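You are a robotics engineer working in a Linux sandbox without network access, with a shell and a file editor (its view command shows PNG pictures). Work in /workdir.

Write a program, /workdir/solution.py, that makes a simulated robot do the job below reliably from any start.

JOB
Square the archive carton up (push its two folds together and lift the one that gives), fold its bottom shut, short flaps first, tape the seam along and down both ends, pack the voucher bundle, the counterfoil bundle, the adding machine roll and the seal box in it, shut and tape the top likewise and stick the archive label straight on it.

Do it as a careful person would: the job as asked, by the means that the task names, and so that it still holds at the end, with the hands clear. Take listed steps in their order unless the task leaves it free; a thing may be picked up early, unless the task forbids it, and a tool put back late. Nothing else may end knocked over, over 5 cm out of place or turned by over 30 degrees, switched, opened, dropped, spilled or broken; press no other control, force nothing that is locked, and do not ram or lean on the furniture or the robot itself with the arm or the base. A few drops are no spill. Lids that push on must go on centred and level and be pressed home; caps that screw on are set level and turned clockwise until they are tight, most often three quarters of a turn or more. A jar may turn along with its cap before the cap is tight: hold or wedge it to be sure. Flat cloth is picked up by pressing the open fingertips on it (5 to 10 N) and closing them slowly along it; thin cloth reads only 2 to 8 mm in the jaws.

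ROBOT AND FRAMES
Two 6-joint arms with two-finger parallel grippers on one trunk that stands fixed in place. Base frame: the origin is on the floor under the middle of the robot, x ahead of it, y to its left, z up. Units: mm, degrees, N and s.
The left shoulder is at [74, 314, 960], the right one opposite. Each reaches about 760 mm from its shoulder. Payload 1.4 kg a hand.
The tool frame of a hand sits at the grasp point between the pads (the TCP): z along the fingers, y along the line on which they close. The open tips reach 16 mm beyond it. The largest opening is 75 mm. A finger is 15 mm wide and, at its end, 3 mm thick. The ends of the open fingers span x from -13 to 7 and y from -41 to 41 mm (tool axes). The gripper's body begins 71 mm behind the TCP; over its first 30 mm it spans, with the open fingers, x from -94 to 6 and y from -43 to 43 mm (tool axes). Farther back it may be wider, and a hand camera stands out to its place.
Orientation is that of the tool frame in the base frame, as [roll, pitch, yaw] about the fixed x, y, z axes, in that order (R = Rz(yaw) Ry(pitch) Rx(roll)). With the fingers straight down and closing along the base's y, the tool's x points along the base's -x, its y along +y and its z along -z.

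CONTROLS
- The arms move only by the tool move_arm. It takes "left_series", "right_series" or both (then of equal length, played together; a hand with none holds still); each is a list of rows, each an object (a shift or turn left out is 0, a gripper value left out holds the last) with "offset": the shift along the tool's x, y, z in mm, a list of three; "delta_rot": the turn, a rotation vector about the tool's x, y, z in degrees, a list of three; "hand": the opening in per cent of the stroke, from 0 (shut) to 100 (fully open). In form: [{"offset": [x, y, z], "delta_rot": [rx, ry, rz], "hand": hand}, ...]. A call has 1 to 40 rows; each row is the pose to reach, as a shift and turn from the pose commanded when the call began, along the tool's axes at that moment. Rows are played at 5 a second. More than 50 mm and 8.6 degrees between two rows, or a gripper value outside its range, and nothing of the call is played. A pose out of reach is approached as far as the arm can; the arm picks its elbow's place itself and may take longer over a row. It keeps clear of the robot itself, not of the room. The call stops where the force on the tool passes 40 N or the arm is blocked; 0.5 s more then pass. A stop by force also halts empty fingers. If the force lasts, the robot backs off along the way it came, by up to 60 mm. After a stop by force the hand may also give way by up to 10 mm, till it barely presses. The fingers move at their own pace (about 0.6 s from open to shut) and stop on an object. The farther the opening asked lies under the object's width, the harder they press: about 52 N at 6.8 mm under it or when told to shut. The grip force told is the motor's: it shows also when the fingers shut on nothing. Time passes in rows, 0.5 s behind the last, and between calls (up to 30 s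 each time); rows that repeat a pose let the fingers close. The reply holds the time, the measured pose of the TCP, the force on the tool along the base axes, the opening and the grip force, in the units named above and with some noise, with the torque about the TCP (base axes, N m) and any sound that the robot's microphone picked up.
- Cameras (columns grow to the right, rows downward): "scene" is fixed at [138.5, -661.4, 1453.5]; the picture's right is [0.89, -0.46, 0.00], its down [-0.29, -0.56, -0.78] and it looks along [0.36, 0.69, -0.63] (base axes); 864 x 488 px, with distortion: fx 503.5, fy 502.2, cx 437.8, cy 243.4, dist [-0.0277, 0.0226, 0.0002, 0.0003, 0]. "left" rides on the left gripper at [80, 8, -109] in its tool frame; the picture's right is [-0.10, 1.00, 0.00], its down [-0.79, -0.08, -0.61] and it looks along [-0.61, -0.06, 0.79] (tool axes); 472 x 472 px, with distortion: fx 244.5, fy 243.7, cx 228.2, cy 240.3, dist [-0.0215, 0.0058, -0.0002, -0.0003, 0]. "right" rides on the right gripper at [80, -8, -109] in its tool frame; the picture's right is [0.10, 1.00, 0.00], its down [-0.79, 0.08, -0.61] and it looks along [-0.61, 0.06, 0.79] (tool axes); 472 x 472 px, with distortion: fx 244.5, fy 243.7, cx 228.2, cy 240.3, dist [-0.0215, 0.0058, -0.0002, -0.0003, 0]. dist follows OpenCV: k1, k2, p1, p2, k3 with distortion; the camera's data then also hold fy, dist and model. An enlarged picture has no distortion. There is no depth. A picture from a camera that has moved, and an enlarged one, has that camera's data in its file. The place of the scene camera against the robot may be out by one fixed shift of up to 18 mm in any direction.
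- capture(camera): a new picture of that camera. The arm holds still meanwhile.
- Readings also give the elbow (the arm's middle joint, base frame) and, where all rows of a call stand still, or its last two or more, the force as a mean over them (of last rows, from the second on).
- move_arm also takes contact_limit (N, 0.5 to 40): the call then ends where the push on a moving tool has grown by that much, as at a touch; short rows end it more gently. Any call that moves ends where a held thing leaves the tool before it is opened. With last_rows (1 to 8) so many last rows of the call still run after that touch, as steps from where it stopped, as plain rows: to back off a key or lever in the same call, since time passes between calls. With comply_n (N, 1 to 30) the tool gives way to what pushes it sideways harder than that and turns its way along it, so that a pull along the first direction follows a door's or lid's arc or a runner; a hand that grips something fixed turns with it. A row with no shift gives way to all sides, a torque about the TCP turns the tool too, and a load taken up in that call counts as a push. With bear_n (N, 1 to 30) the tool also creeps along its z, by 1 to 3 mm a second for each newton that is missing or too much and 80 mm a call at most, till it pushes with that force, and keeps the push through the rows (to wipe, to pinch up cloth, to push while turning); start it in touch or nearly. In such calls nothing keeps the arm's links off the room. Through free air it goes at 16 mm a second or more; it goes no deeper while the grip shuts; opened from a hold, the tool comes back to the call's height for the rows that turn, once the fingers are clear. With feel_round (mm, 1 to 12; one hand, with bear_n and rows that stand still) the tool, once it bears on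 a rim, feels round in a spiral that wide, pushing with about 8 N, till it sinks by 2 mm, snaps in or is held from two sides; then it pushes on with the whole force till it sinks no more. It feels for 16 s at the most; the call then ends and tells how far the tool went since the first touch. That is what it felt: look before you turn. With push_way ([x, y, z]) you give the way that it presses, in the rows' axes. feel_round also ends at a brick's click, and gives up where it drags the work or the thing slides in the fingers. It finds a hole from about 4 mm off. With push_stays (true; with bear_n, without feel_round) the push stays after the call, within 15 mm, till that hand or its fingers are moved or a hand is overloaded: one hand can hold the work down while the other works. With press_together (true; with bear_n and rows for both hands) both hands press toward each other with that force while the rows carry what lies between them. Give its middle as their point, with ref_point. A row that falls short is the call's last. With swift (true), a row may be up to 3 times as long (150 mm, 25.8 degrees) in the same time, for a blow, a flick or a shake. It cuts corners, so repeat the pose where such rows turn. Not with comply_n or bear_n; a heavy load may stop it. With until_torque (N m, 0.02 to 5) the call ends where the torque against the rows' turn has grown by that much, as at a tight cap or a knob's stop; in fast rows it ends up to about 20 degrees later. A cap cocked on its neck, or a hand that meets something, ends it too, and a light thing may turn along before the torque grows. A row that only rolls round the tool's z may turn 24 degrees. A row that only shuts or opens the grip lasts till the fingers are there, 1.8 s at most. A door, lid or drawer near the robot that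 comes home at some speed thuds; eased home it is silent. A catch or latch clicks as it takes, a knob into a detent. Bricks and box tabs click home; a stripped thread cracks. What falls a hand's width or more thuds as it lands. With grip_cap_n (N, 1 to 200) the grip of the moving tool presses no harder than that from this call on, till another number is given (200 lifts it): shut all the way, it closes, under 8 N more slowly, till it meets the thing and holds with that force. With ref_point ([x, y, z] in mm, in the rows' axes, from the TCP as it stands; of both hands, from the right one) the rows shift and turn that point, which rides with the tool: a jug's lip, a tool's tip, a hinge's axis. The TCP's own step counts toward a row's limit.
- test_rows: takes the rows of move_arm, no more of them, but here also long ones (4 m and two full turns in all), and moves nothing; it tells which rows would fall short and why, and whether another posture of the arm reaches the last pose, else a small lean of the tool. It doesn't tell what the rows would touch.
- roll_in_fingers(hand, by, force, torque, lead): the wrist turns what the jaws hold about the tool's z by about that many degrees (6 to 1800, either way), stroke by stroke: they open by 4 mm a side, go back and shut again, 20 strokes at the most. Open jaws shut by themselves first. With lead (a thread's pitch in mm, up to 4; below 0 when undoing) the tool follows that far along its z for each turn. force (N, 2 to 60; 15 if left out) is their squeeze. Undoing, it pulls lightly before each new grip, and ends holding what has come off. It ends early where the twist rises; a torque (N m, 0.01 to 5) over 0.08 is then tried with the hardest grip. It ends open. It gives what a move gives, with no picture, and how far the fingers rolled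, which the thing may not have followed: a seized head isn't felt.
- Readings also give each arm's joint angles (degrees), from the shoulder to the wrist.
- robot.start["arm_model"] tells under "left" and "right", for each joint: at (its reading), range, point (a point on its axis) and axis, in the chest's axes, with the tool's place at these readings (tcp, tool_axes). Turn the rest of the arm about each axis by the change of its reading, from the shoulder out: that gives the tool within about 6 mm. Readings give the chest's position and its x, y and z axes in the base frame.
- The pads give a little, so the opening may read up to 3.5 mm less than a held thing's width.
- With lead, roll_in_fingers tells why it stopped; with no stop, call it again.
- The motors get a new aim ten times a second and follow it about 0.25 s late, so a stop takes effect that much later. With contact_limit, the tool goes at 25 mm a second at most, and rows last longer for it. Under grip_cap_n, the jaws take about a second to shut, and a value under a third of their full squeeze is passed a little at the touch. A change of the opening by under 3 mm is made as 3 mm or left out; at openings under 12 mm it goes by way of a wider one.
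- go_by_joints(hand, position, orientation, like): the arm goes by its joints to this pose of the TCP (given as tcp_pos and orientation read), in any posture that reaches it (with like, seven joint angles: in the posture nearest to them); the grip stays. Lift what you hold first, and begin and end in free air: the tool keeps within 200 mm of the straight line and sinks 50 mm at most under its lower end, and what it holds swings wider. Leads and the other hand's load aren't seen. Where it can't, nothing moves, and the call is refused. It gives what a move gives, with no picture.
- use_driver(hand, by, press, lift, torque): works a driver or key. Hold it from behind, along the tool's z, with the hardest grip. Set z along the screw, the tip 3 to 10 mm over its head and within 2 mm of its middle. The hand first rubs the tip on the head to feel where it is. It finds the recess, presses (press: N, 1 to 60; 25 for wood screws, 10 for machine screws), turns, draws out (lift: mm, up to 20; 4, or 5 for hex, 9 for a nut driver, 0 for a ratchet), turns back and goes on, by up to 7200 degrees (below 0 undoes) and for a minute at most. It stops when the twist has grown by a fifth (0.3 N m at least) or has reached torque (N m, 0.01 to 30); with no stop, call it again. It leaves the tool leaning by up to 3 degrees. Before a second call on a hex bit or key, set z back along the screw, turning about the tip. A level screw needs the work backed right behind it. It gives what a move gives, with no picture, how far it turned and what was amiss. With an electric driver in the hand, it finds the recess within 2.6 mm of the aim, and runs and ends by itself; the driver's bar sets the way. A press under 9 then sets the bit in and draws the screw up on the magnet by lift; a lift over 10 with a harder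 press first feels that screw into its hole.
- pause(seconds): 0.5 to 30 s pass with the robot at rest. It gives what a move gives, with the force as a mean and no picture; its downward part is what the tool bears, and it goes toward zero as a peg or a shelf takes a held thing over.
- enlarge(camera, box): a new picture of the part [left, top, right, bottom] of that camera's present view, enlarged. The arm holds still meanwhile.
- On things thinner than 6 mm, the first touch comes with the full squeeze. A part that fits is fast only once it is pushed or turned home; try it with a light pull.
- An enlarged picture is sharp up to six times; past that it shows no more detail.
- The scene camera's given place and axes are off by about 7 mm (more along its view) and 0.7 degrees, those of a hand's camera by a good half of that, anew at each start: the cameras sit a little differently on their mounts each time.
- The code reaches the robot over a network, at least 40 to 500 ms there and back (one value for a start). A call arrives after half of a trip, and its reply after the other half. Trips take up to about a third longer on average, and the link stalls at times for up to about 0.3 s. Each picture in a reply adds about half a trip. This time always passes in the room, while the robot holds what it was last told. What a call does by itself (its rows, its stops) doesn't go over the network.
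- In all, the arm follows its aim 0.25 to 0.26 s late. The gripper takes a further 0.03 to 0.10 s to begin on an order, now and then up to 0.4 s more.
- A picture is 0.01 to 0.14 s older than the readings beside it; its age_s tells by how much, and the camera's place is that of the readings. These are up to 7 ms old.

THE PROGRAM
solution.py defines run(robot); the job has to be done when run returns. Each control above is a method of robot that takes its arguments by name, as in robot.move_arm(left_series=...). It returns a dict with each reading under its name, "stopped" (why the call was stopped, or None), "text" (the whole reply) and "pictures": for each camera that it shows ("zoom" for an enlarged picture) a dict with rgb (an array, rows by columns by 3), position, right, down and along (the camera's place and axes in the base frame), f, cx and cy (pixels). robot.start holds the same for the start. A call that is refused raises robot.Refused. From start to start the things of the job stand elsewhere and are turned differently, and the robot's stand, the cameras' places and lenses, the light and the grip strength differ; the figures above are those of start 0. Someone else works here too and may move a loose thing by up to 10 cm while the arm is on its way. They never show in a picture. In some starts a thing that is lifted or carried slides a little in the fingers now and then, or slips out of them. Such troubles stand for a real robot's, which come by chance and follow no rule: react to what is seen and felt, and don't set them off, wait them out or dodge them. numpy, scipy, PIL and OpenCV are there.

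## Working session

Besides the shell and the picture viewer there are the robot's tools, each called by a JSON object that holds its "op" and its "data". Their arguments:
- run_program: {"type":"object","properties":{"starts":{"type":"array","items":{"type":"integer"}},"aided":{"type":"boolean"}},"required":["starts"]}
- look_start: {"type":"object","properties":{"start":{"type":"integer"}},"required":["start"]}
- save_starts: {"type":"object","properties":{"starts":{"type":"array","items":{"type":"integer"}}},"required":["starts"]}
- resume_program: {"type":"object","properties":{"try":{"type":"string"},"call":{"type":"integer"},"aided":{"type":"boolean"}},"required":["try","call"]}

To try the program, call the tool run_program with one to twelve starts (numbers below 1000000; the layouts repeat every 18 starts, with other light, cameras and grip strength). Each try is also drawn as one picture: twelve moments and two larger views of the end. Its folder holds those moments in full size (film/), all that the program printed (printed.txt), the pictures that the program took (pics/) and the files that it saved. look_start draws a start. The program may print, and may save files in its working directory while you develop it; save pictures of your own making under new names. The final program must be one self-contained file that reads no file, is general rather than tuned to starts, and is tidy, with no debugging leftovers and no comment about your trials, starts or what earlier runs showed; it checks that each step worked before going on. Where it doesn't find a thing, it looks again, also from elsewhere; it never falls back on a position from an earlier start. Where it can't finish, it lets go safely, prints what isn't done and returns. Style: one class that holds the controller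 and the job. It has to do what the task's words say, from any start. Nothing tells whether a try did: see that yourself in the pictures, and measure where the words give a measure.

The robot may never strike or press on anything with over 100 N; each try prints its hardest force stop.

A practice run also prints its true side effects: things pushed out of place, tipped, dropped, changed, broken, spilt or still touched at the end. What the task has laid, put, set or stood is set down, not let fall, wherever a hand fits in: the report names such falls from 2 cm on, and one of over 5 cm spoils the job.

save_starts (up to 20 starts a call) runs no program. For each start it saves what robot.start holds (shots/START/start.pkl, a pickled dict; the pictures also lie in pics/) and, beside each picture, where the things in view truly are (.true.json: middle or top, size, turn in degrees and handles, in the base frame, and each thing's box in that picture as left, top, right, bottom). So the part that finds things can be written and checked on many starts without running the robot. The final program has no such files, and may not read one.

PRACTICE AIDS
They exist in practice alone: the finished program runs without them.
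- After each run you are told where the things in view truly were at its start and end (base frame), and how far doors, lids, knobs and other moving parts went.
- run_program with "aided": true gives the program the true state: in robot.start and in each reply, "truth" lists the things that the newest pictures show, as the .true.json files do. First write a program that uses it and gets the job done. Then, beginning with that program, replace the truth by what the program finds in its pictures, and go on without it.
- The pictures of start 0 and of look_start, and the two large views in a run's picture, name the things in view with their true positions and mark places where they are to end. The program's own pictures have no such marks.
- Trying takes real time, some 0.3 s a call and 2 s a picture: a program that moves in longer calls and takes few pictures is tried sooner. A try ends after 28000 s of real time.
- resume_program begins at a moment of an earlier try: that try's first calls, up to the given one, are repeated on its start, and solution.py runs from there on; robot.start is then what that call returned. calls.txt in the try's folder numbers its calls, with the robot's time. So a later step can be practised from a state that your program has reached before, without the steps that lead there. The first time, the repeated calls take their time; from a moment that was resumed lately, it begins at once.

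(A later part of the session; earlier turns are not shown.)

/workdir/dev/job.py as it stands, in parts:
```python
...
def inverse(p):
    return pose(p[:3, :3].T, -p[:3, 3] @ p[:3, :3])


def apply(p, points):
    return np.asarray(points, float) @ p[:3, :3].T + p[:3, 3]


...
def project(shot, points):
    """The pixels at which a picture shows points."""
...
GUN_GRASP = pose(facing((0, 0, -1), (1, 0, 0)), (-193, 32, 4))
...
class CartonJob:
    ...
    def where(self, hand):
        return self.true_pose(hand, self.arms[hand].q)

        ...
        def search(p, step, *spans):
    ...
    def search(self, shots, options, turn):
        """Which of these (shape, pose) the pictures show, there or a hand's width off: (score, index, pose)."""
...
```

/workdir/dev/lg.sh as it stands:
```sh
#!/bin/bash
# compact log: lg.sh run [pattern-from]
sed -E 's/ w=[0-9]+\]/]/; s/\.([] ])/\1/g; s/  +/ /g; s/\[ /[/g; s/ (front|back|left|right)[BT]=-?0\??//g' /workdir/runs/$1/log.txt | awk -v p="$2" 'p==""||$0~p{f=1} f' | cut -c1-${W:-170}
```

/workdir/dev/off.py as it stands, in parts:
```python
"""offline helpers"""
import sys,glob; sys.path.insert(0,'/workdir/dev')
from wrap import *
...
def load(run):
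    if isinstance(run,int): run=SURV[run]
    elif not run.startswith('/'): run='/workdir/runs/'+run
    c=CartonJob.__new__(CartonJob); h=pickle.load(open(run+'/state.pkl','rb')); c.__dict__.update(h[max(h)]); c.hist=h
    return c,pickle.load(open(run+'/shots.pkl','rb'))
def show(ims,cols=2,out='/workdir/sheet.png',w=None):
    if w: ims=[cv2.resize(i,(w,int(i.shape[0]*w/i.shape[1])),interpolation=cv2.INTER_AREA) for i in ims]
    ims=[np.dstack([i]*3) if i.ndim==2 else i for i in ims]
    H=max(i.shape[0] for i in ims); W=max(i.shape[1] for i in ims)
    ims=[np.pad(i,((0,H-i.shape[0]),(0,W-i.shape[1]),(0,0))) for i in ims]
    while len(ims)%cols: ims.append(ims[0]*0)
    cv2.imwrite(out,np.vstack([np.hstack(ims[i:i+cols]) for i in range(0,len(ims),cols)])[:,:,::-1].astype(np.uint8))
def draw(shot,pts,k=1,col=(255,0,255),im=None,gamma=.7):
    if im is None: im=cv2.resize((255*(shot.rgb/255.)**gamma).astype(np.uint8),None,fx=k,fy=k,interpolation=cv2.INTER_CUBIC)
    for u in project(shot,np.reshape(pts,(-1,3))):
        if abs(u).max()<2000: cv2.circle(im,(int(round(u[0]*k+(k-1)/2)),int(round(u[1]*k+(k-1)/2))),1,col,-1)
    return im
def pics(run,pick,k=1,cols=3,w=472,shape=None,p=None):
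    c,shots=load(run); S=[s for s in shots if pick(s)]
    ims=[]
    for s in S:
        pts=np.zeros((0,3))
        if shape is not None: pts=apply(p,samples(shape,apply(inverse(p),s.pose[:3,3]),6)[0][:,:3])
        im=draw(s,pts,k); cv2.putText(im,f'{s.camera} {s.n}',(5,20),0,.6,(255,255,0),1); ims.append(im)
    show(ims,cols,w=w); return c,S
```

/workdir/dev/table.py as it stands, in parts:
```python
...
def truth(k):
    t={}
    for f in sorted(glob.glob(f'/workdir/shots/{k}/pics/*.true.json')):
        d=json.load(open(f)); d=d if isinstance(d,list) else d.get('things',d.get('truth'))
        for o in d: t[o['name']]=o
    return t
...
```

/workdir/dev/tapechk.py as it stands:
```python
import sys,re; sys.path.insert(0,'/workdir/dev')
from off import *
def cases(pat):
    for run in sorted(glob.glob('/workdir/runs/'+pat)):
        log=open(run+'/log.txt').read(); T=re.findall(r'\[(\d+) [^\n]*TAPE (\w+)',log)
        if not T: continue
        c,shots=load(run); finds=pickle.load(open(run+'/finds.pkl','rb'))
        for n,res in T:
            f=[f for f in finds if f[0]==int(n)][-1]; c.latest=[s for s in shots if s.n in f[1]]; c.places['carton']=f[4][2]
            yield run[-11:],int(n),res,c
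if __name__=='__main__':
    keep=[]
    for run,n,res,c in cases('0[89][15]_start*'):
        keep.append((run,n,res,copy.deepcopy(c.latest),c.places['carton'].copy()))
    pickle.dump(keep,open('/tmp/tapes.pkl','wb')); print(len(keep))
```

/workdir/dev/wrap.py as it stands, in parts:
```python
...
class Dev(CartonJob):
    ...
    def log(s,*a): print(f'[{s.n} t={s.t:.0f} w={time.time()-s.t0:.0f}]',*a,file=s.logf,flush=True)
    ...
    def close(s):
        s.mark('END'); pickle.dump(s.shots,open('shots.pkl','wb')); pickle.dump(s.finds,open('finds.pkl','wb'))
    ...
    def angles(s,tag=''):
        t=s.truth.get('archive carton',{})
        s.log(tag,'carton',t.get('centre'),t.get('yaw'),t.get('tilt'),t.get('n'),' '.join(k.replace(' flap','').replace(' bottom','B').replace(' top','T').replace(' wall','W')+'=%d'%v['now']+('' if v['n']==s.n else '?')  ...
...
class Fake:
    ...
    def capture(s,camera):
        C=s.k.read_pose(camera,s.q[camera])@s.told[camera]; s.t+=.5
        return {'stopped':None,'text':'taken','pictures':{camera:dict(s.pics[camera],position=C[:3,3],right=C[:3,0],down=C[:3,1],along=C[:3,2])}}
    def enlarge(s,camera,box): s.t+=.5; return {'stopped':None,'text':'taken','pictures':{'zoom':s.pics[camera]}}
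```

```bash
cd /workdir; cat > dev/snd.py <<'E'
import sys,re
for run in sys.argv[1:]:
    out=[];snd=''
    for l in open(f'/workdir/runs/{run}/log.txt'):
        m=re.search(r"heard: ([^']*)",l)
        if m: snd=''.join(w.strip()[0] for w in m[1].split(',')).replace('s','S')
        m=re.search(r'\] (lay_tape|put_back):(\d+) ([lr])',l)
        if m and m[1]=='lay_tape':
            if m[3]=='r': out.append(m[2][-2:]+snd)
            snd=''
        if 'FOUND gun' in l: out.append('\n'+run[-2:]+':'); snd=''
    print(' '.join(out),end='')
E
python dev/snd.py 091_start{75,77,80,81,82,83,85,88,89} | grep -E '[0-9]{2} ' | sed -E 's/: 20 21/:/; s/38r 38r 38r 38r 38r 38r/38r*6/; s/32r 32r 32r/32r*3/'; python - <<'E'
import sys; sys.path.insert(0,'/workdir/dev')
from off import *
ims=[]
for run,n,res,latest,carton in pickle.load(open('/tmp/tapes.pkl','rb')):
    if carton[2,3]<800 and run.startswith('091'):
        s=[s for s in latest if s.camera=='left'][0]; u=project(s,apply(carton,(0,113,LID-5))).astype(int)
        im=cv2.resize(np.pad(s.rgb,((80,80),(80,80),(0,0)))[u[1]+15:u[1]+145,u[0]+15:u[0]+145],None,fx=2.5,fy=2.5,interpolation=cv2.INTER_CUBIC); cv2.putText(im,f'{run[-2:]} {n}',(5,20),0,.6,(255,255,0),1); ims.append(im)
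show(ims,4)
E
```

```text
75: 22 23r 25r 25r 25r 26 27 28 29 30 32r*3 38 38rr 38r 38r 38 38 38r 39 41 41 41 43 45r 45r 45 45r 46S 47 48 49 
75: 22 23r 25 25 25 26 27 28 29 30Sr 32r 32 32r 38r 38r 38r 38r 38 38r 38 39 41 41 41 43 45 45r 45r 45Sr 46S 47 48 49 
75: 22 23r 25r 25r 25r 26 27 28 29 30 32r*3 38r 38r 38r 38r 38r 38 38 39 41 41 43 45r 45r 45r 45Sr 46S 47 48 49
77: 22 23r 25r 25r 25r 26 27 28 29 30 32r*3 38 38rr 38r 38r 38 38 38r 39 41 41 43 45r 45r 45 45r 46S 47 48 49 
77: 22 23r 25r 25r 25 26 27 28 29 30r 32r*3 38r 38r 38r 38r 38r 38 38 39 41 43 45r 45r 45 45rSr 46S 47 48 49
80: 22 23r 25r 25r 25r 26 27 28 29 30 32r*3 38r 38r 38r 38r 38 38 38r 39 41 41 43 45r 45r 45 45r 46S 47 48 49 
80: 22 23r 25r 25r 25 26 27 28 29 30r 32r*3 38 38rr 38r 38r 38 38 38r 39 41 41 41 43 45r 45r 45r 45Sr 46S 47 48 49
81: 22 23r 25 25r 25r 26 27 28 29 30 32r*3 38 38rr 38r 38r 38 38 38r 39 41 41 41 43 45r 45r 45r 45 46S 47 48 49 
81: 22 23 25 25 25 26 27 28 29 30 32 32 32 38 38 38 38 38 38 38 39 41 43 45 45 45 45 46 47 48 49
82: 22 23r 25r 25r 25 26 27 28 29 30r 32r*3 38 38r 38rr 38r 38 38 38r 39 41 41 43 45r 45r 45 45r 46S 47 48 49 
82: 22r 23 25r 25r 25r 26 27 28 29 30 32r*3 38 38rr 38r 38r 38 38 38r 39 41 41 43 45r 45r 45 45rSr 46S 47 48 49
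83: 22 23r 25 25r 25r 26 27 28 29r 30 32r*3 38 38rr 38r 38r 38 38 38r 39 41 41 43 45r 45r 45 45r 46S 47 48 49 
83: 22 23r 25r 25r 25r 26 27 28 29 30 32r*3 38r 38r 38r 38r 38r 38 38 39 41 43 45r 45r 45 45rSr 46S 47 48 49
85: 22 23r 25r 25 25r 26 27 28 29 30r 32r*3 38r 38r 38rr 38r 38 38 38 39 41 41 41 43 45r 45r 45 45r 46S 47 48 49 
85: 22 23r 25r 25 25r 26 27 28 29r 30 32r*3 38 38rr 38r 38r 38 38 38r 39 41 41 43 45r 45r 45 45r 46S 47 48 49 
85: 22 23r 25r 25 25r 26 27 28 29 30r 32r*3 38 38rr 38r 38r 38 38r 38 39 41 41 43 45 45 45r 45 46S 47 48 49
88: 22 23r 25r 25r 25r 26 27 28 29 30 32r*3 38 38r 38rr 38r 38 38 38r 39 41 41 43 45r 45r 45 45r 46S 47 48 49 
88: 22 23r 25r 25r 25 26 27 28 29 30r 32r*3 38 38rr 38r 38r 38 38r 38 39 41 41 43 45r 45r 45 45rSr 46S 47 48 49
89: 22 23r 25r 25r 25r 26 27 28 29 30 32r*3 38r 38r 38rr 38r 38 38 38r 39 41 41 43 45r 45r 45 45r 46S 47 48 49 
89: 22 23r 25r 25 25r 26 27 28 29 30r 32r*3 38 38rr 38r 38r 38 38 38r 39 41 43 45r 45r 45 45rSr 46S 47 48 49
```

View /workdir/sheet.png

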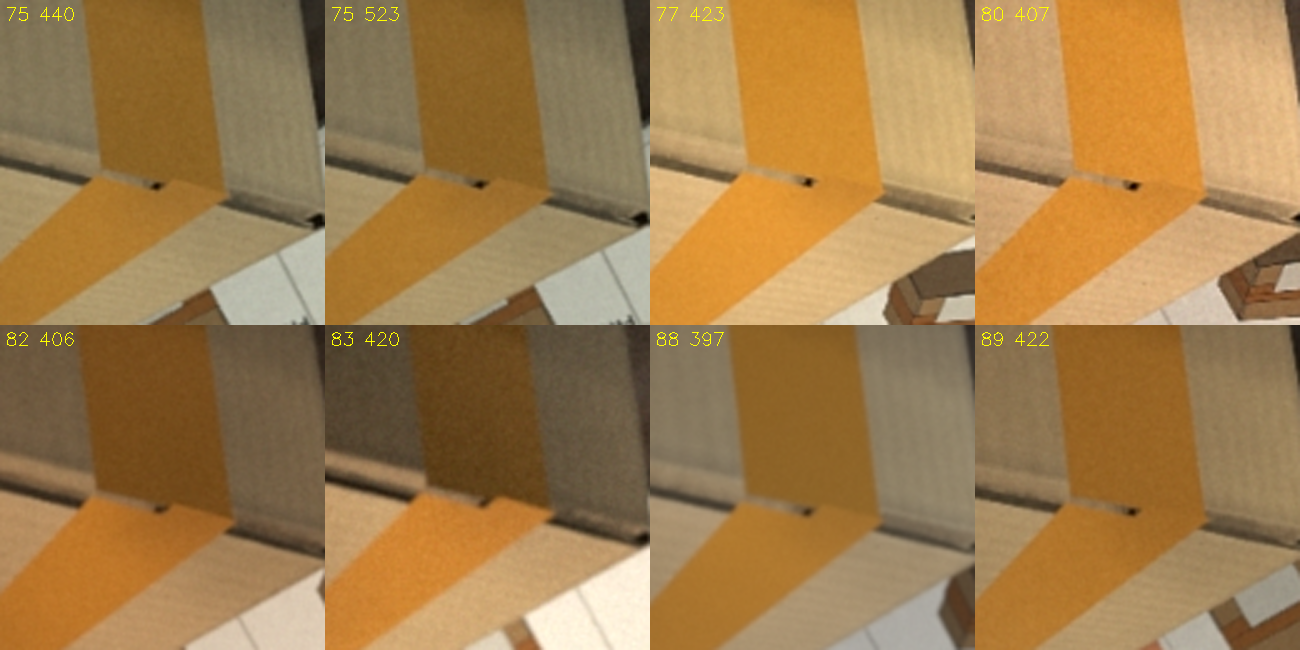

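```bash
cd /workdir; python - <<'E'
import sys; sys.path.insert(0,'/workdir/dev')
from off import *
c,shots=load('091_start81'); ims=[]
for s in shots:
    if s.camera=='right' and s.n<130 and s.n>115 or 335<=s.n<=396:
        im=draw(s,np.zeros((0,3))); cv2.putText(im,f'{s.camera} {s.n}',(5,20),0,.6,(255,255,0),1); ims.append(im)
ims=ims[-6:]
ims+=[cv2.imread(f)[:,:,::-1] for f in sorted(glob.glob('runs/091_start81/film/*'))[-2:]]
show(ims,4,w=470)
E
W=150 bash dev/lg.sh 091_start81 'MARK tape_bottom' | grep -E 'put_back|take_gun|grasp:.* r |FOUND gun|heard' | sed -n '1,6p;22,40p' | grep -v heard
```

```text
[121 t=223] FOUND gun 0 [553.2 -427.3 791 ] -90.7 err [-5.8 -5.3] -0.7 age 0
[123 t=226] grasp:1291 r p[536 -374 843] lag[-1 -1 -3] F[1 0 1] o42
[124 t=228] grasp:1294 r p[535 -374 828] lag[0 -1 -1] F[0 0 -0] o42
[125 t=229] grasp:1294 r p[533 -374 792] lag[2 -1 3] F[-4 0 0] o42
[126 t=230] grasp:1294 r p[536 -375 794] lag[-1 -0 1] F[-2 0 -0] o42
[128 t=233] take_gun:1392 r p[525 -374 921] lag[-0 -1 4] F[-0 -1 -5] o22
[174 t=307] put_back:1310 r p[535 -374 805] lag[-0 -1 2] F[-3 -1 -4] o22
[175 t=308] put_back:1310 r p[536 -375 797] lag[-1 0 -3] F[0 -0 -4] o22
[176 t=310] put_back:1312 r p[534 -376 795] lag[1 1 0] F[1 -0 -1] o22
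[178 t=312] put_back:1316 r p[533 -377 867] lag[1 2 3] F[-4 1 -1] o42
[337 t=588] FOUND gun 0 [550.8 -432.1 791 ] -91.8 err [-6.2 -7.1] -0.8 age 0
[339 t=591] grasp:1291 r p[535 -378 844] lag[-2 -2 -4] F[2 0 0] o42
[340 t=592] grasp:1294 r p[532 -379 826] lag[1 -0 1] F[-4 0 1] o42
[341 t=593] grasp:1294 r p[534 -378 795] lag[-0 -1 0] F[-4 1 1] o42
[342 t=594] grasp:1294 r p[534 -378 794] lag[-1 -1 1] F[4 0 -1] o42
[344 t=597] take_gun:1392 r p[523 -380 919] lag[1 0 6] F[-0 0 -5] o22
[387 t=669] put_back:1307 r p[549 -390 842] lag[-16 11 -27] F[1 0 1] o22
[388 t=670] put_back:1310 r p[537 -384 809] lag[-3 5 -2] F[4 0 -0] o22
[389 t=671] put_back:1310 r p[535 -381 798] lag[-2 2 -4] F[2 -0 1] o22
[390 t=672] put_back:1312 r p[532 -380 792] lag[2 0 3] F[2 -0 5] o22
[392 t=674] put_back:1316 r p[520 -366 845] lag[13 -13 25] F[-5 0 -1] o42
```

View /workdir/sheet.png

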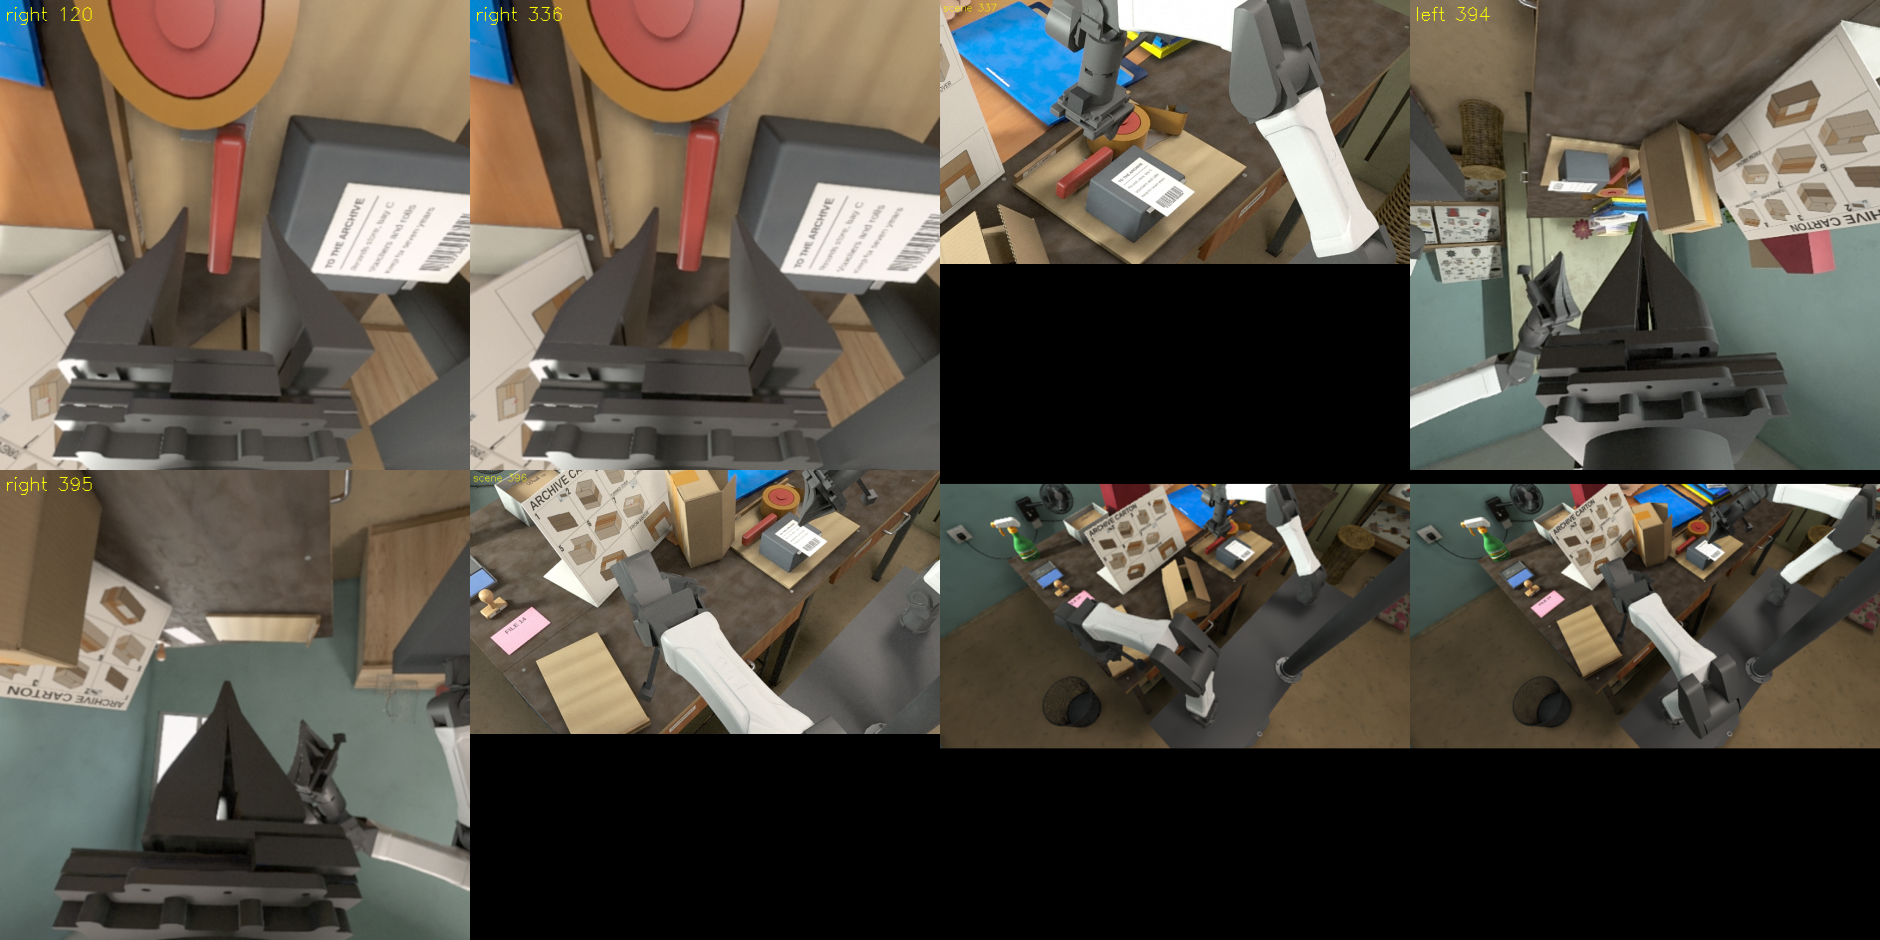

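```bash
cd /workdir
grep -n "MARK tape_top" runs/091_start81/log.txt; cat > solution.py <<'E'
import sys
sys.path.insert(0,'/workdir/dev')
from wrap import *
def run(robot):
    h=pickle.load(open('/workdir/runs/091_start81/state.pkl','rb')); k=sorted(h)[-2]
    s=Dev(robot,('091_start81',k))
    try:
        s.capture('right'); s.capture('left'); g=s.where('right')@inverse(GUN_GRASP)
        s.enlarge(g[:3,3],110); s.enlarge(g[:3,3]+(0,0,100),260)
        s.log('model gun',g[:3,3],apply(g,(-141,51,0)),(g[:3,:3]*100).round())
        s.log(s.truth['red tape gun']); s.log(s.truth['archive carton']); s.angles()
    finally: s.close()
E
```

```text
365:[324 t=563 w=1018] MARK tape_top
```

{"op": "resume_program", "data": {"try": "091_start81", "call": 353, "aided": true}}

```text
start 81: the program ran to its end; ended at 614 s after 4 calls; force stops 0; side effects: tape gun is still touched; archive carton back top is still touched; archive carton front top is still touched; picture: runs/092_start81/film.png
truly, at the start (base frame, mm): archive carton middle [482.0, 27.0, 752.0], turned -82.0 degrees; voucher bundle middle [595.0, 279.0, 776.0], turned 76.0 degrees; archive carton inside top [443.0, 21.0, 828.0], turned -82.0 degrees; counterfoil bundle middle [404.0, 328.0, 774.0], turned 76.0 degrees; adding machine roll middle [488.0, 261.0, 781.0], turned 76.0 degrees; seal box middle [510.0, 346.0, 777.0], turned 76.0 degrees; archive label middle [413.0, -350.0, 837.0], turned -90.0 degrees; archive carton front bottom flap middle [399.0, 14.0, 752.0], turned to 0.0 degrees (shut 90.0, open 0.0); archive carton left bottom flap middle [398.0, 50.0, 758.0], turned to 0.0 degrees (shut 90.0, open 0.0); archive carton back bottom flap middle [421.0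, -134.0, 761.0], turned to 0.0 degrees (shut 90.0, open 0.0); archive carton left wall middle [477.0, 61.0, 758.0], turned to 2.0 degrees (shut 90.0, open 0.0); archive carton back wall middle [504.0, -122.0, 761.0], turned to 178.0 degrees (shut 90.0, open 0.0); archive carton left top flap middle [556.0, 73.0, 758.0], turned to 0.0 degrees (shut 90.0, open 0.0); archive carton front top flap middle [565.0, 39.0, 752.0], turned to 0.0 degrees (shut 90.0, open 0.0); archive carton back top flap middle [587.0, -109.0, 761.0], turned to 0.0 degrees (shut 90.0, open 0.0); label feeder middle [439.0, -350.0, 799.0], turned -90.0 degrees
truly, at the end (base frame, mm): archive carton middle [487.0, 39.0, 797.0], turned -33.0 degrees; archive label middle [413.0, -350.0, 837.0], turned -90.0 degrees; archive carton left top flap middle [387.0, 14.0, 839.0], turned to 90.0 degrees (shut 90.0, open 0.0); archive carton left wall middle [354.0, 33.0, 797.0], turned to 87.4 degrees (shut 90.0, open 0.0); red tape gun middle [612.0, -128.0, 952.0], turned 104.0 degrees; archive carton front top flap middle [466.0, 7.0, 843.0], turned to 90.3 degrees (shut 90.0, open 0.0); archive carton back top flap middle [430.0, -62.0, 843.0], turned to 90.3 degrees (shut 90.0, open 0.0); archive carton back wall middle [409.0, -94.0, 797.0], turned to 92.6 degrees (shut 90.0, open 0.0); archive carton right top flap middle [509.0, -69.0, 839.0], turned to 90.0 degrees (shut 90.0, open 0.0); archive carton right wall middle [542.0, -88.0, 797.0], turned to 87.4 degrees (shut 90.0, open 0.0); stationery drawer middle [464.0, 0.0, 637.0], slid to 0.0 (shut 0.0, open 270.0); carton leaflet middle [756.0, -55.0, 883.0], turned -88.0 degrees; goods board middle [496.0, 304.0, 764.0], turned 76.0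 degrees; label feeder middle [439.0, -350.0, 799.0], turned -90.0 degrees; tape board middle [495.0, -420.0, 764.0], turned -90.0 degrees
truly, parts that move: archive carton front bottom flap turns from 90 (shut) to 0 (open) degrees: 0 at the start, 0 to 90.3 on the way, 90 at the end; archive carton left bottom flap turns from 90 (shut) to 0 (open) degrees: 0 at the start, 0 to 160.1 on the way, 89.7 at the end; archive carton back bottom flap turns from 90 (shut) to 0 (open) degrees: 0 at the start, -7.6 to 90.3 on the way, 90 at the end; archive carton left wall turns from 90 (shut) to 0 (open) degrees: 2 at the start, 2 to 135 on the way, 87.4 at the end; archive carton back wall turns from 90 (shut) to 0 (open) degrees: 178 at the start, 45 to 178 on the way, 92.6 at the end; archive carton left top flap turns from 90 (shut) to 0 (open) degrees: 0 at the start, -3.7 to 100.8 on the way, 90 at the end; archive carton front top flap turns from 90 (shut) to 0 (open) degrees: 0 at the start, -7.3 to 90.3 on the way, 90.3 at the end; archive carton back top flap turns from 90 (shut) to 0 (open) degrees: 0 at the start, -0.2 to 90.3 on the way, 90.3 at the end
```

```bash
cd /workdir; cat runs/092_start81/log.txt | cut -c1-420; python - <<'E'
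import sys; sys.path.insert(0,'/workdir/dev')
from off import *
pics('092_start81',lambda s:True,cols=2,w=640)
E
```

```text
[328 t=613 w=5] model gun [546.  -96.3 810.8] [ 604.8 -134.7  943.3] [[-12.  83. -55.]
 [  8. -54. -84.]
 [-99. -14.   0.]]
[328 t=613 w=5] {'name': 'red tape gun', 'centre': [612.0, -128.0, 952.0], 'size': [307.0, 125.0, 58.0], 'yaw': 104.0, 'tilt': 96, 'foot_top_z': [790.0, 1114.0], 'handles': [[601.0, -133.0, 1046.0]], 'n': 328}
[328 t=613 w=5] {'name': 'archive carton', 'centre': [487.0, 39.0, 797.0], 'size': [220.0, 91.0, 4.0], 'yaw': -33.0, 'tilt': 90, 'foot_top_z': [752.0, 843.0], 'n': 328}
[328 t=613 w=5]  carton [487.0, 39.0, 797.0] -33.0 90 328 backB=90 backT=90 backW=92 frontB=90 frontT=90 leftB=89 leftT=90 leftW=87 manila folder cover=0? rightB=89? rightT=88? rightW=87?
[328 t=613 w=5] MARK END
```

View /workdir/sheet.png

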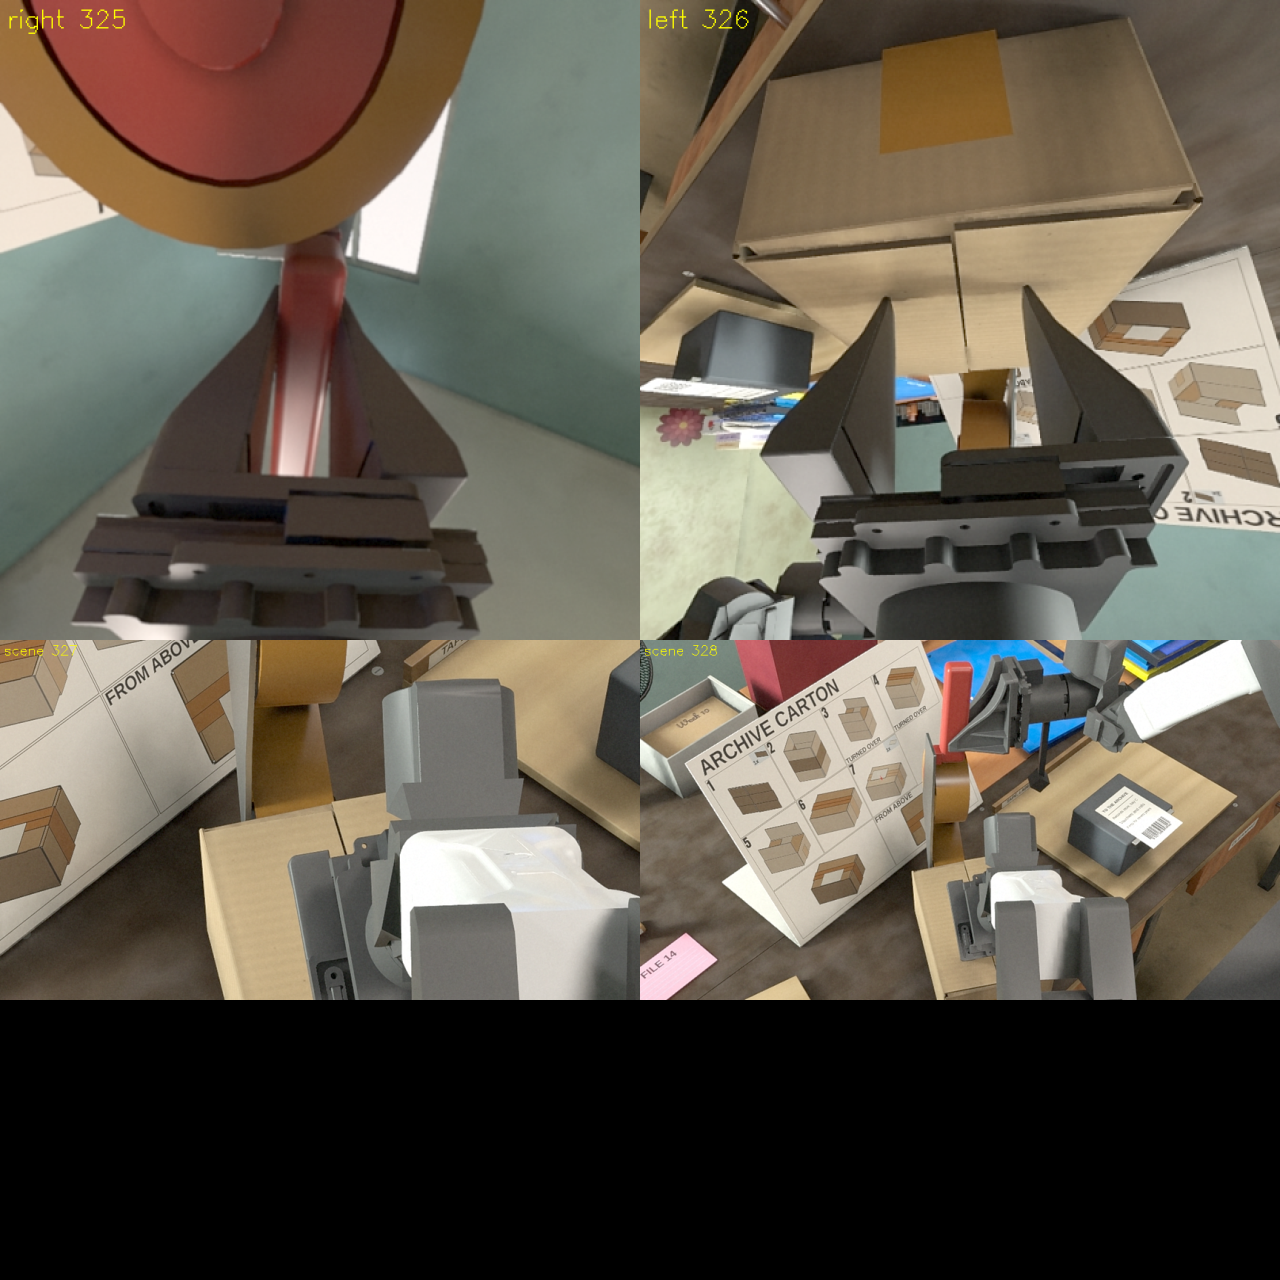

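```bash
cd /workdir
for s in 75 77 80 81 82 83 85 86 88 89; do W=150 bash dev/lg.sh 091_start$s | grep -E 'lay_tape:14(23|32|38|41|43) ' | sed -E 's/.*lay_tape:14([0-9]+) r p.*lag\[(-?[0-9]+) (-?[0-9]+) (-?[0-9]+)\].*/\1 \4/' | awk -v s=$s '$1==23{printf "\n%s:",s; p=0; next} {if($1!=p)printf " |"; printf " %s",$2; p=$1}'; done; echo; python - <<'E'
import pickle
d=pickle.load(open('/workdir/shots/16/start.pkl','rb')); print([k for k in d if 'left' not in k and 'right' not in k])
E
```

```text
75: | 3 2 2 | 1 1 -0 -0 -2 -1 -1 | -9 -4 0 | -5
75: | 2 2 1 | 0 -0 -1 -2 -2 -1 -1 | -13 -3 1 | -4
75: | 4 4 3 | 1 1 0 -1 -1 -0 -0 | -2 2 | -5
77: | 5 4 4 | 2 2 3 2 1 1 1 | -6 -1 | -6
77: | 4 4 3 | 2 2 2 1 0 0 1 | 1 | -2
80: | 4 3 3 | 2 2 1 0 -1 1 0 | -10 -1 | -5
80: | 3 2 2 | 1 1 1 -0 -1 -0 -0 | -11 -3 2 | -1
81: | 6 4 3 | 2 1 0 -1 -2 -1 -1 | -7 -2 1 | -4
81: | 7 5 5 | 3 3 1 0 -1 0 -0 | 4 | -1
82: | 3 3 2 | 1 1 1 0 0 2 2 | -5 2 | -3
82: | 4 2 2 | 1 1 -0 -0 -0 1 1 | -3 1 | -3
83: | 4 3 3 | 1 0 0 -1 -1 -1 -1 | -8 -1 | -5
83: | 6 5 4 | 2 2 1 -0 -1 0 0 | 1 | -3
85: | 1 1 -0 | -1 -1 0 0 0 1 1 | -14 -4 1 | -4
85: | 1 0 -0 | -1 -0 -0 0 -1 1 0 | -4 -0 | -6
85: | 2 2 2 | 1 1 2 1 0 1 1 | -5 -1 | -10
86: | 4 3 3 | 2 2 2 2 1 1 2 | -6 -1 | -8
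86: | 3 3 2 | 2 3 2 1 0 2 2 | -0 | -4
86: | 4 5 4 | 3 3 3 2 1 3 2 | -3 -1 | -6
88: | 3 2 2 | 1 0 -1 -1 -0 -1 -1 | -10 -3 | -5
88: | 3 3 3 | 1 0 1 -1 -1 -0 -0 | -5 4 | -0
89: | 4 4 4 | 3 3 3 2 1 3 2 | -6 0 | -3
89: | 3 3 3 | 1 2 1 -0 0 1 1 | 0 | -2
['stopped', 'text', 'time', 'chest position', 'chest axes', 'pictures', 'arm_model']
```

```bash
cd /workdir; ls; wc -l src/*.py; cat src/g_tape.py
```

```text
all_scenes.png
dev
pics
runs
sheet.png
shots
solution.py
src
src_084
src_085
start0
  192 src/a_head.py
   98 src/a_shapes.py
  420 src/b_motion.py
  112 src/c_calibration.py
  157 src/d_sight.py
  205 src/e_erect.py
  198 src/f_fold.py
  186 src/g_tape.py
    3 src/z_tail.py
 1571 total

    # ------------------------------------------------------------------ taping and labelling

    def take_gun(self):
        arm, to_tool = self.arms['right'], inverse(GUN_GRASP)
        tool = self.hover('gun', 'right', 25, lambda p: p @ GUN_GRASP, 42, 75)
        self.grasp('gun', 'right', tool, 22)
        arm.load = Load('gun', np.c_[apply(to_tool, GUN_BALLS[:, :3]), GUN_BALLS[:, 3]], 3.9,
                        apply(to_tool, (-125, 45, 0)), to_tool[:3, 3], tool)
        self.move(right=[shifted(tool, z=40), turned(shifted(tool, -10, 0, 130), (0, -25, 0))], speed=100)

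    def lay_tape(self):
        """Roll the tape up the right end, along the seam and down the left end, while the left hand holds the flaps."""
        lid = self.places['carton'] @ frame(z=LID)
        axes, wall, top, end = lid[:3, :3], 1, 2, 122

        def gun(y, z, lean):
            return lid @ pose(rot(x=-lean) @ facing((-1, 0, 0), (0, 0, -1)), (0, y, z)) @ GUN_GRASP

        def roll(y, z, lean, push=(0, 0), on=None, firm=True):
            if firm:
                self.firm('right', None if on is None else axes[:, on])
            self.move(right=gun(y, z, lean), speed=40, spin=20, least=3, push={'right': axes @ (0, *push)})
            return (inverse(lid) @ self.where('right') @ inverse(GUN_GRASP))[1:3, 3]

        def straddle(z):
            return lid @ pose(leaning(-90, 32), (0, 65, z), (2, 0, 14))

        def aside(z):
            return lid @ pose(leaning(-152, 48, -75), (58, 40, z), TIP)

        self.travel(right=gun(-165, -18, -8))
        self.travel(straddle(75), opening={'left': 60})
        self.move(straddle(32), speed=60, push={'left': (0, 0, -3)})
        self.move(straddle(2), speed=40, push={'left': (0, 0, -15)})
        self.add_obstacle('carton', lid, ((-78, -115, DESK - lid[2, 3]), (78, 115, 0)))

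        roll(-end - 18, -46, -8)
        roll(-end - 10, -46, -8)
        roll(-end, -46, -8, (1.5, 0))
        lid = lid @ frame(y=np.clip(roll(-end, -45, -8, (5.5, 0), wall)[0] + end, -10, 10))
        for z in (-32, -19, -6):
            roll(-end, z, -8, (5.5, 0), wall)
        roll(-end, -4, -8, (.5, 0), firm=False)
        roll(-end - 2, 18, -4, firm=False)
        roll(-105.5, 19, 0)
        roll(-104.5, 12.5, 0, (0, -1.5))
        roll(-103.5, 12.5, 0, (0, -6), top)
        for y in (-72, -42, -12):
            roll(y, 12.5, 0, (1, -6), top)

        self.move([shifted(self.goal('left'), *axes @ (20, 20, 30)), aside(25)], push=FREE, opening=SHUT)
        self.move(aside(1), speed=50, push={'left': (0, 0, -2)})
        self.press({'left': (0, 0, -15)})
        for y, lean in ((18, 3), (48, 8), (76, 18), (88, 32), (95, 47), (101, 47), (105.5, 47)):
            roll(y, 12.5, lean, (0, -5.5), top)
        roll(107.5, 12.5, 47, (0, -1), firm=False)
        for out in (0, 6, 12, 18):
            if roll(end + out, -2, 47, (0, -.5), firm=False)[1] < 0:
                break
        roll(end + 2, -8, 47, (-2, 0), firm=False)
        for z, lean in ((-10, 47), (-22, 49), (-34, 52), (-46, 52)):
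            roll(end + 2, z, lean, (-6, 0), wall)
        roll(end + 2, -46, 38, (-3, 0), wall)
        roll(end + 4, -46, 30, (-1, 0), wall)
        roll(end + 30, -30, 30, firm=False)
        roll(end + 40, 40, 30)
        self.move([aside(16), shifted(aside(70), y=40)], push=FREE)

    def tape_shows(self):
        """Whether the latest pictures show something other than bare card all along the seam and down both ends."""
        carton, across = self.places['carton'], np.linspace(-12, 12, 5)

        def shows(shot, spot, normal):
            rows = [apply(carton, spot + np.outer(across + x, (1, 0, 0))) for x in (0, -50, 50)]
            pixels = project(shot, rows).astype(np.float32)
            rgb, free = (cv2.remap(image, pixels, None, cv2.INTER_LINEAR) for image in (shot.rgb, shot.free))
            if not free.all() or unit(shot.pose[:3, 3] - rows[0][2]) @ carton[:3, :3] @ normal < .2:
                return None
            seam, *sides = np.log(np.median(rgb + 1., axis=1))
            return abs(seam - np.mean(sides, axis=0)).max() > .18

        spots = [((0, y, LID), (0, 0, 1)) for y in np.linspace(-100, 100, 6)]
        spots += [((0, side * 113, LID - down), (0, side, 0)) for side in (-1, 1) for down in (14, 28)]
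        views = [[shows(shot, *spot) for shot in self.latest] for spot in spots]
        return all(any(seen) or False not in seen for seen in views)

    def tape(self, bottom):
        """Turn the carton so that both hands reach the seam, tape it, and turn the carton back."""
        for _ in range(3):
            self.swivel(59)
            self.persist(self.take_gun)
            self.attempt(self.lay_tape)
            self.persist(self.put_back, 'right')
            shapes = tube_shape(TAPED, bottom), tube_shape(FOLDED, bottom)
            if self.find('carton', [(shape, self.places['carton']) for shape in shapes]) == 0:
                self.swivel(0)
                if self.tape_shows():
                    return
        raise RuntimeError('the tape does not cover the seam')

    def tape_bottom(self):
        self.tape(OPEN)

    def tape_top(self):
        self.tape(TAPED)

    def laying(self, y, z):
        """The pose that holds the label's near end at (y, z) over the seam, with the label hanging toward the left."""
        label = pose(rot(z=90) @ rot(y=40), (0, y, LID + z), (-57, 0, 0))
        return self.places['carton'] @ label @ inverse(self.places['label in hand'])

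    def take_label(self):
        """Lift the label's free end, pinch it, bring it over the carton and see how it hangs in the fingers."""
        def pinch(p, swing):
            return p @ pose(leaning(0, 45, 90) @ rot(y=swing), (-55, 0, -2), (0, 0, 4))

        swing = self.best((0, 8, -8, 16, -16, 24, -24), lambda swing: self.strain(
            'right', [backed(pinch(self.places['label'], swing), back) for back in (35, 0)], -99))
        tool = self.hover('label', 'right', 10, lambda p: pinch(p, swing), 22, 50)
        self.move(right=[backed(tool, 35), tool], speed=50)
        self.firm('right')
        self.move(right=[tool, shifted(tool, 4, 0, 15), shifted(tool, 10, 0, 29)], speed=30, least=2)
        self.grip('right', 0)
        del self.obstacles['label']
        self.move(right=[shifted(tool, 14, 0, 70), shifted(tool, 14, 0, 130)], speed=50)
        held = inverse(pinch(frame(), swing)) @ pose(rot(y=55), (-55, 0, -2), (-58, 0, 0))
        self.places['label in hand'] = held
        for attempt in range(3):
            view = self.viewpoints(['left'], apply(self.places['carton'], (0, 0, LID + 40)), 260, attempt)
            self.travel(view['left'], self.laying(-30, 110), {'left': 0})
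            label, score = self.locate([self.capture('left')], LABEL_SHAPE, self.where('right') @ held, 20, 25)
            if score > .55:
                self.places['label in hand'] = inverse(self.where('right')) @ label
                return
        raise RuntimeError('the label is not in the fingers')

    def stick_label(self):
        """Lay the label along the seam from its far end on, and press it down."""
        lid = self.places['carton'] @ frame(z=LID)

        def dab(*places):
            for y in places:
                above, on = (lid @ pose(leaning(-80, 28), (0, y, z), TIP) for z in (14, 0))
                self.move([shifted(self.goal('left'), z=14), above, on], speed=60, push=FREE)
                self.press({'left': (0, 0, -7)})

        self.persist(self.take_label)
        for way in (((-31, 100),), ((-31, 88),), ((-31, 74), (-39, 58), (-48, 38), (-54, 22), (-56, 15))):
            self.firm('right')
            self.move(right=[self.laying(*at) for at in way], speed=30)
        self.move(right=self.laying(-56, 17), push={'right': (0, 0, -.1)})
        self.travel(lid @ pose(leaning(-80, 28), (0, 46, 30), TIP))
        dab(46, 24, 2)
        self.grip('right', 11)
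        self.move(right=self.laying(-86, 24), speed=20, push=FREE)
        self.move(right=self.laying(-125, 75), speed=80)
        dab(-22, -44)
        self.move(shifted(self.goal('left'), z=40), speed=60, push=FREE)
        aim = lid @ frame(z=2, yaw=90)
        self.find('label', [(LABEL_SHAPE, aim)], HANDS, 20)
        if (apart(aim, self.places['label']) > (25, 7)).any():
            raise RuntimeError('the label does not sit straight')

    # ------------------------------------------------------------------ the job

    def steps(self):
        return (('look round', self.look_round), ('square the carton up', self.square_up),
                ('stand it on its top', self.stand_tube), ('fold its bottom shut', self.fold_bottom),
                ('tape its bottom', self.tape_bottom), ('turn it over', self.turn_over), ('pack the goods', self.pack),
                ('fold its top shut', self.fold_top), ('tape its top', self.tape_top),
                ('stick the label on', self.stick_label))

    def run(self):
        steps = self.steps()
        for i, (name, step) in enumerate(steps):
            try:
                step()
            except (RuntimeError, self.robot.Refused) as trouble:
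                print(f'Could not {name}: {trouble}. Not done:', ', '.join(name for name, _ in steps[i:]))
                self.let_go()
                break
        for hand in HANDS:
            self.attempt(self.put_back, hand)
        any(self.attempt(self.travel, PARKED, PARKED) for _ in range(2))
```

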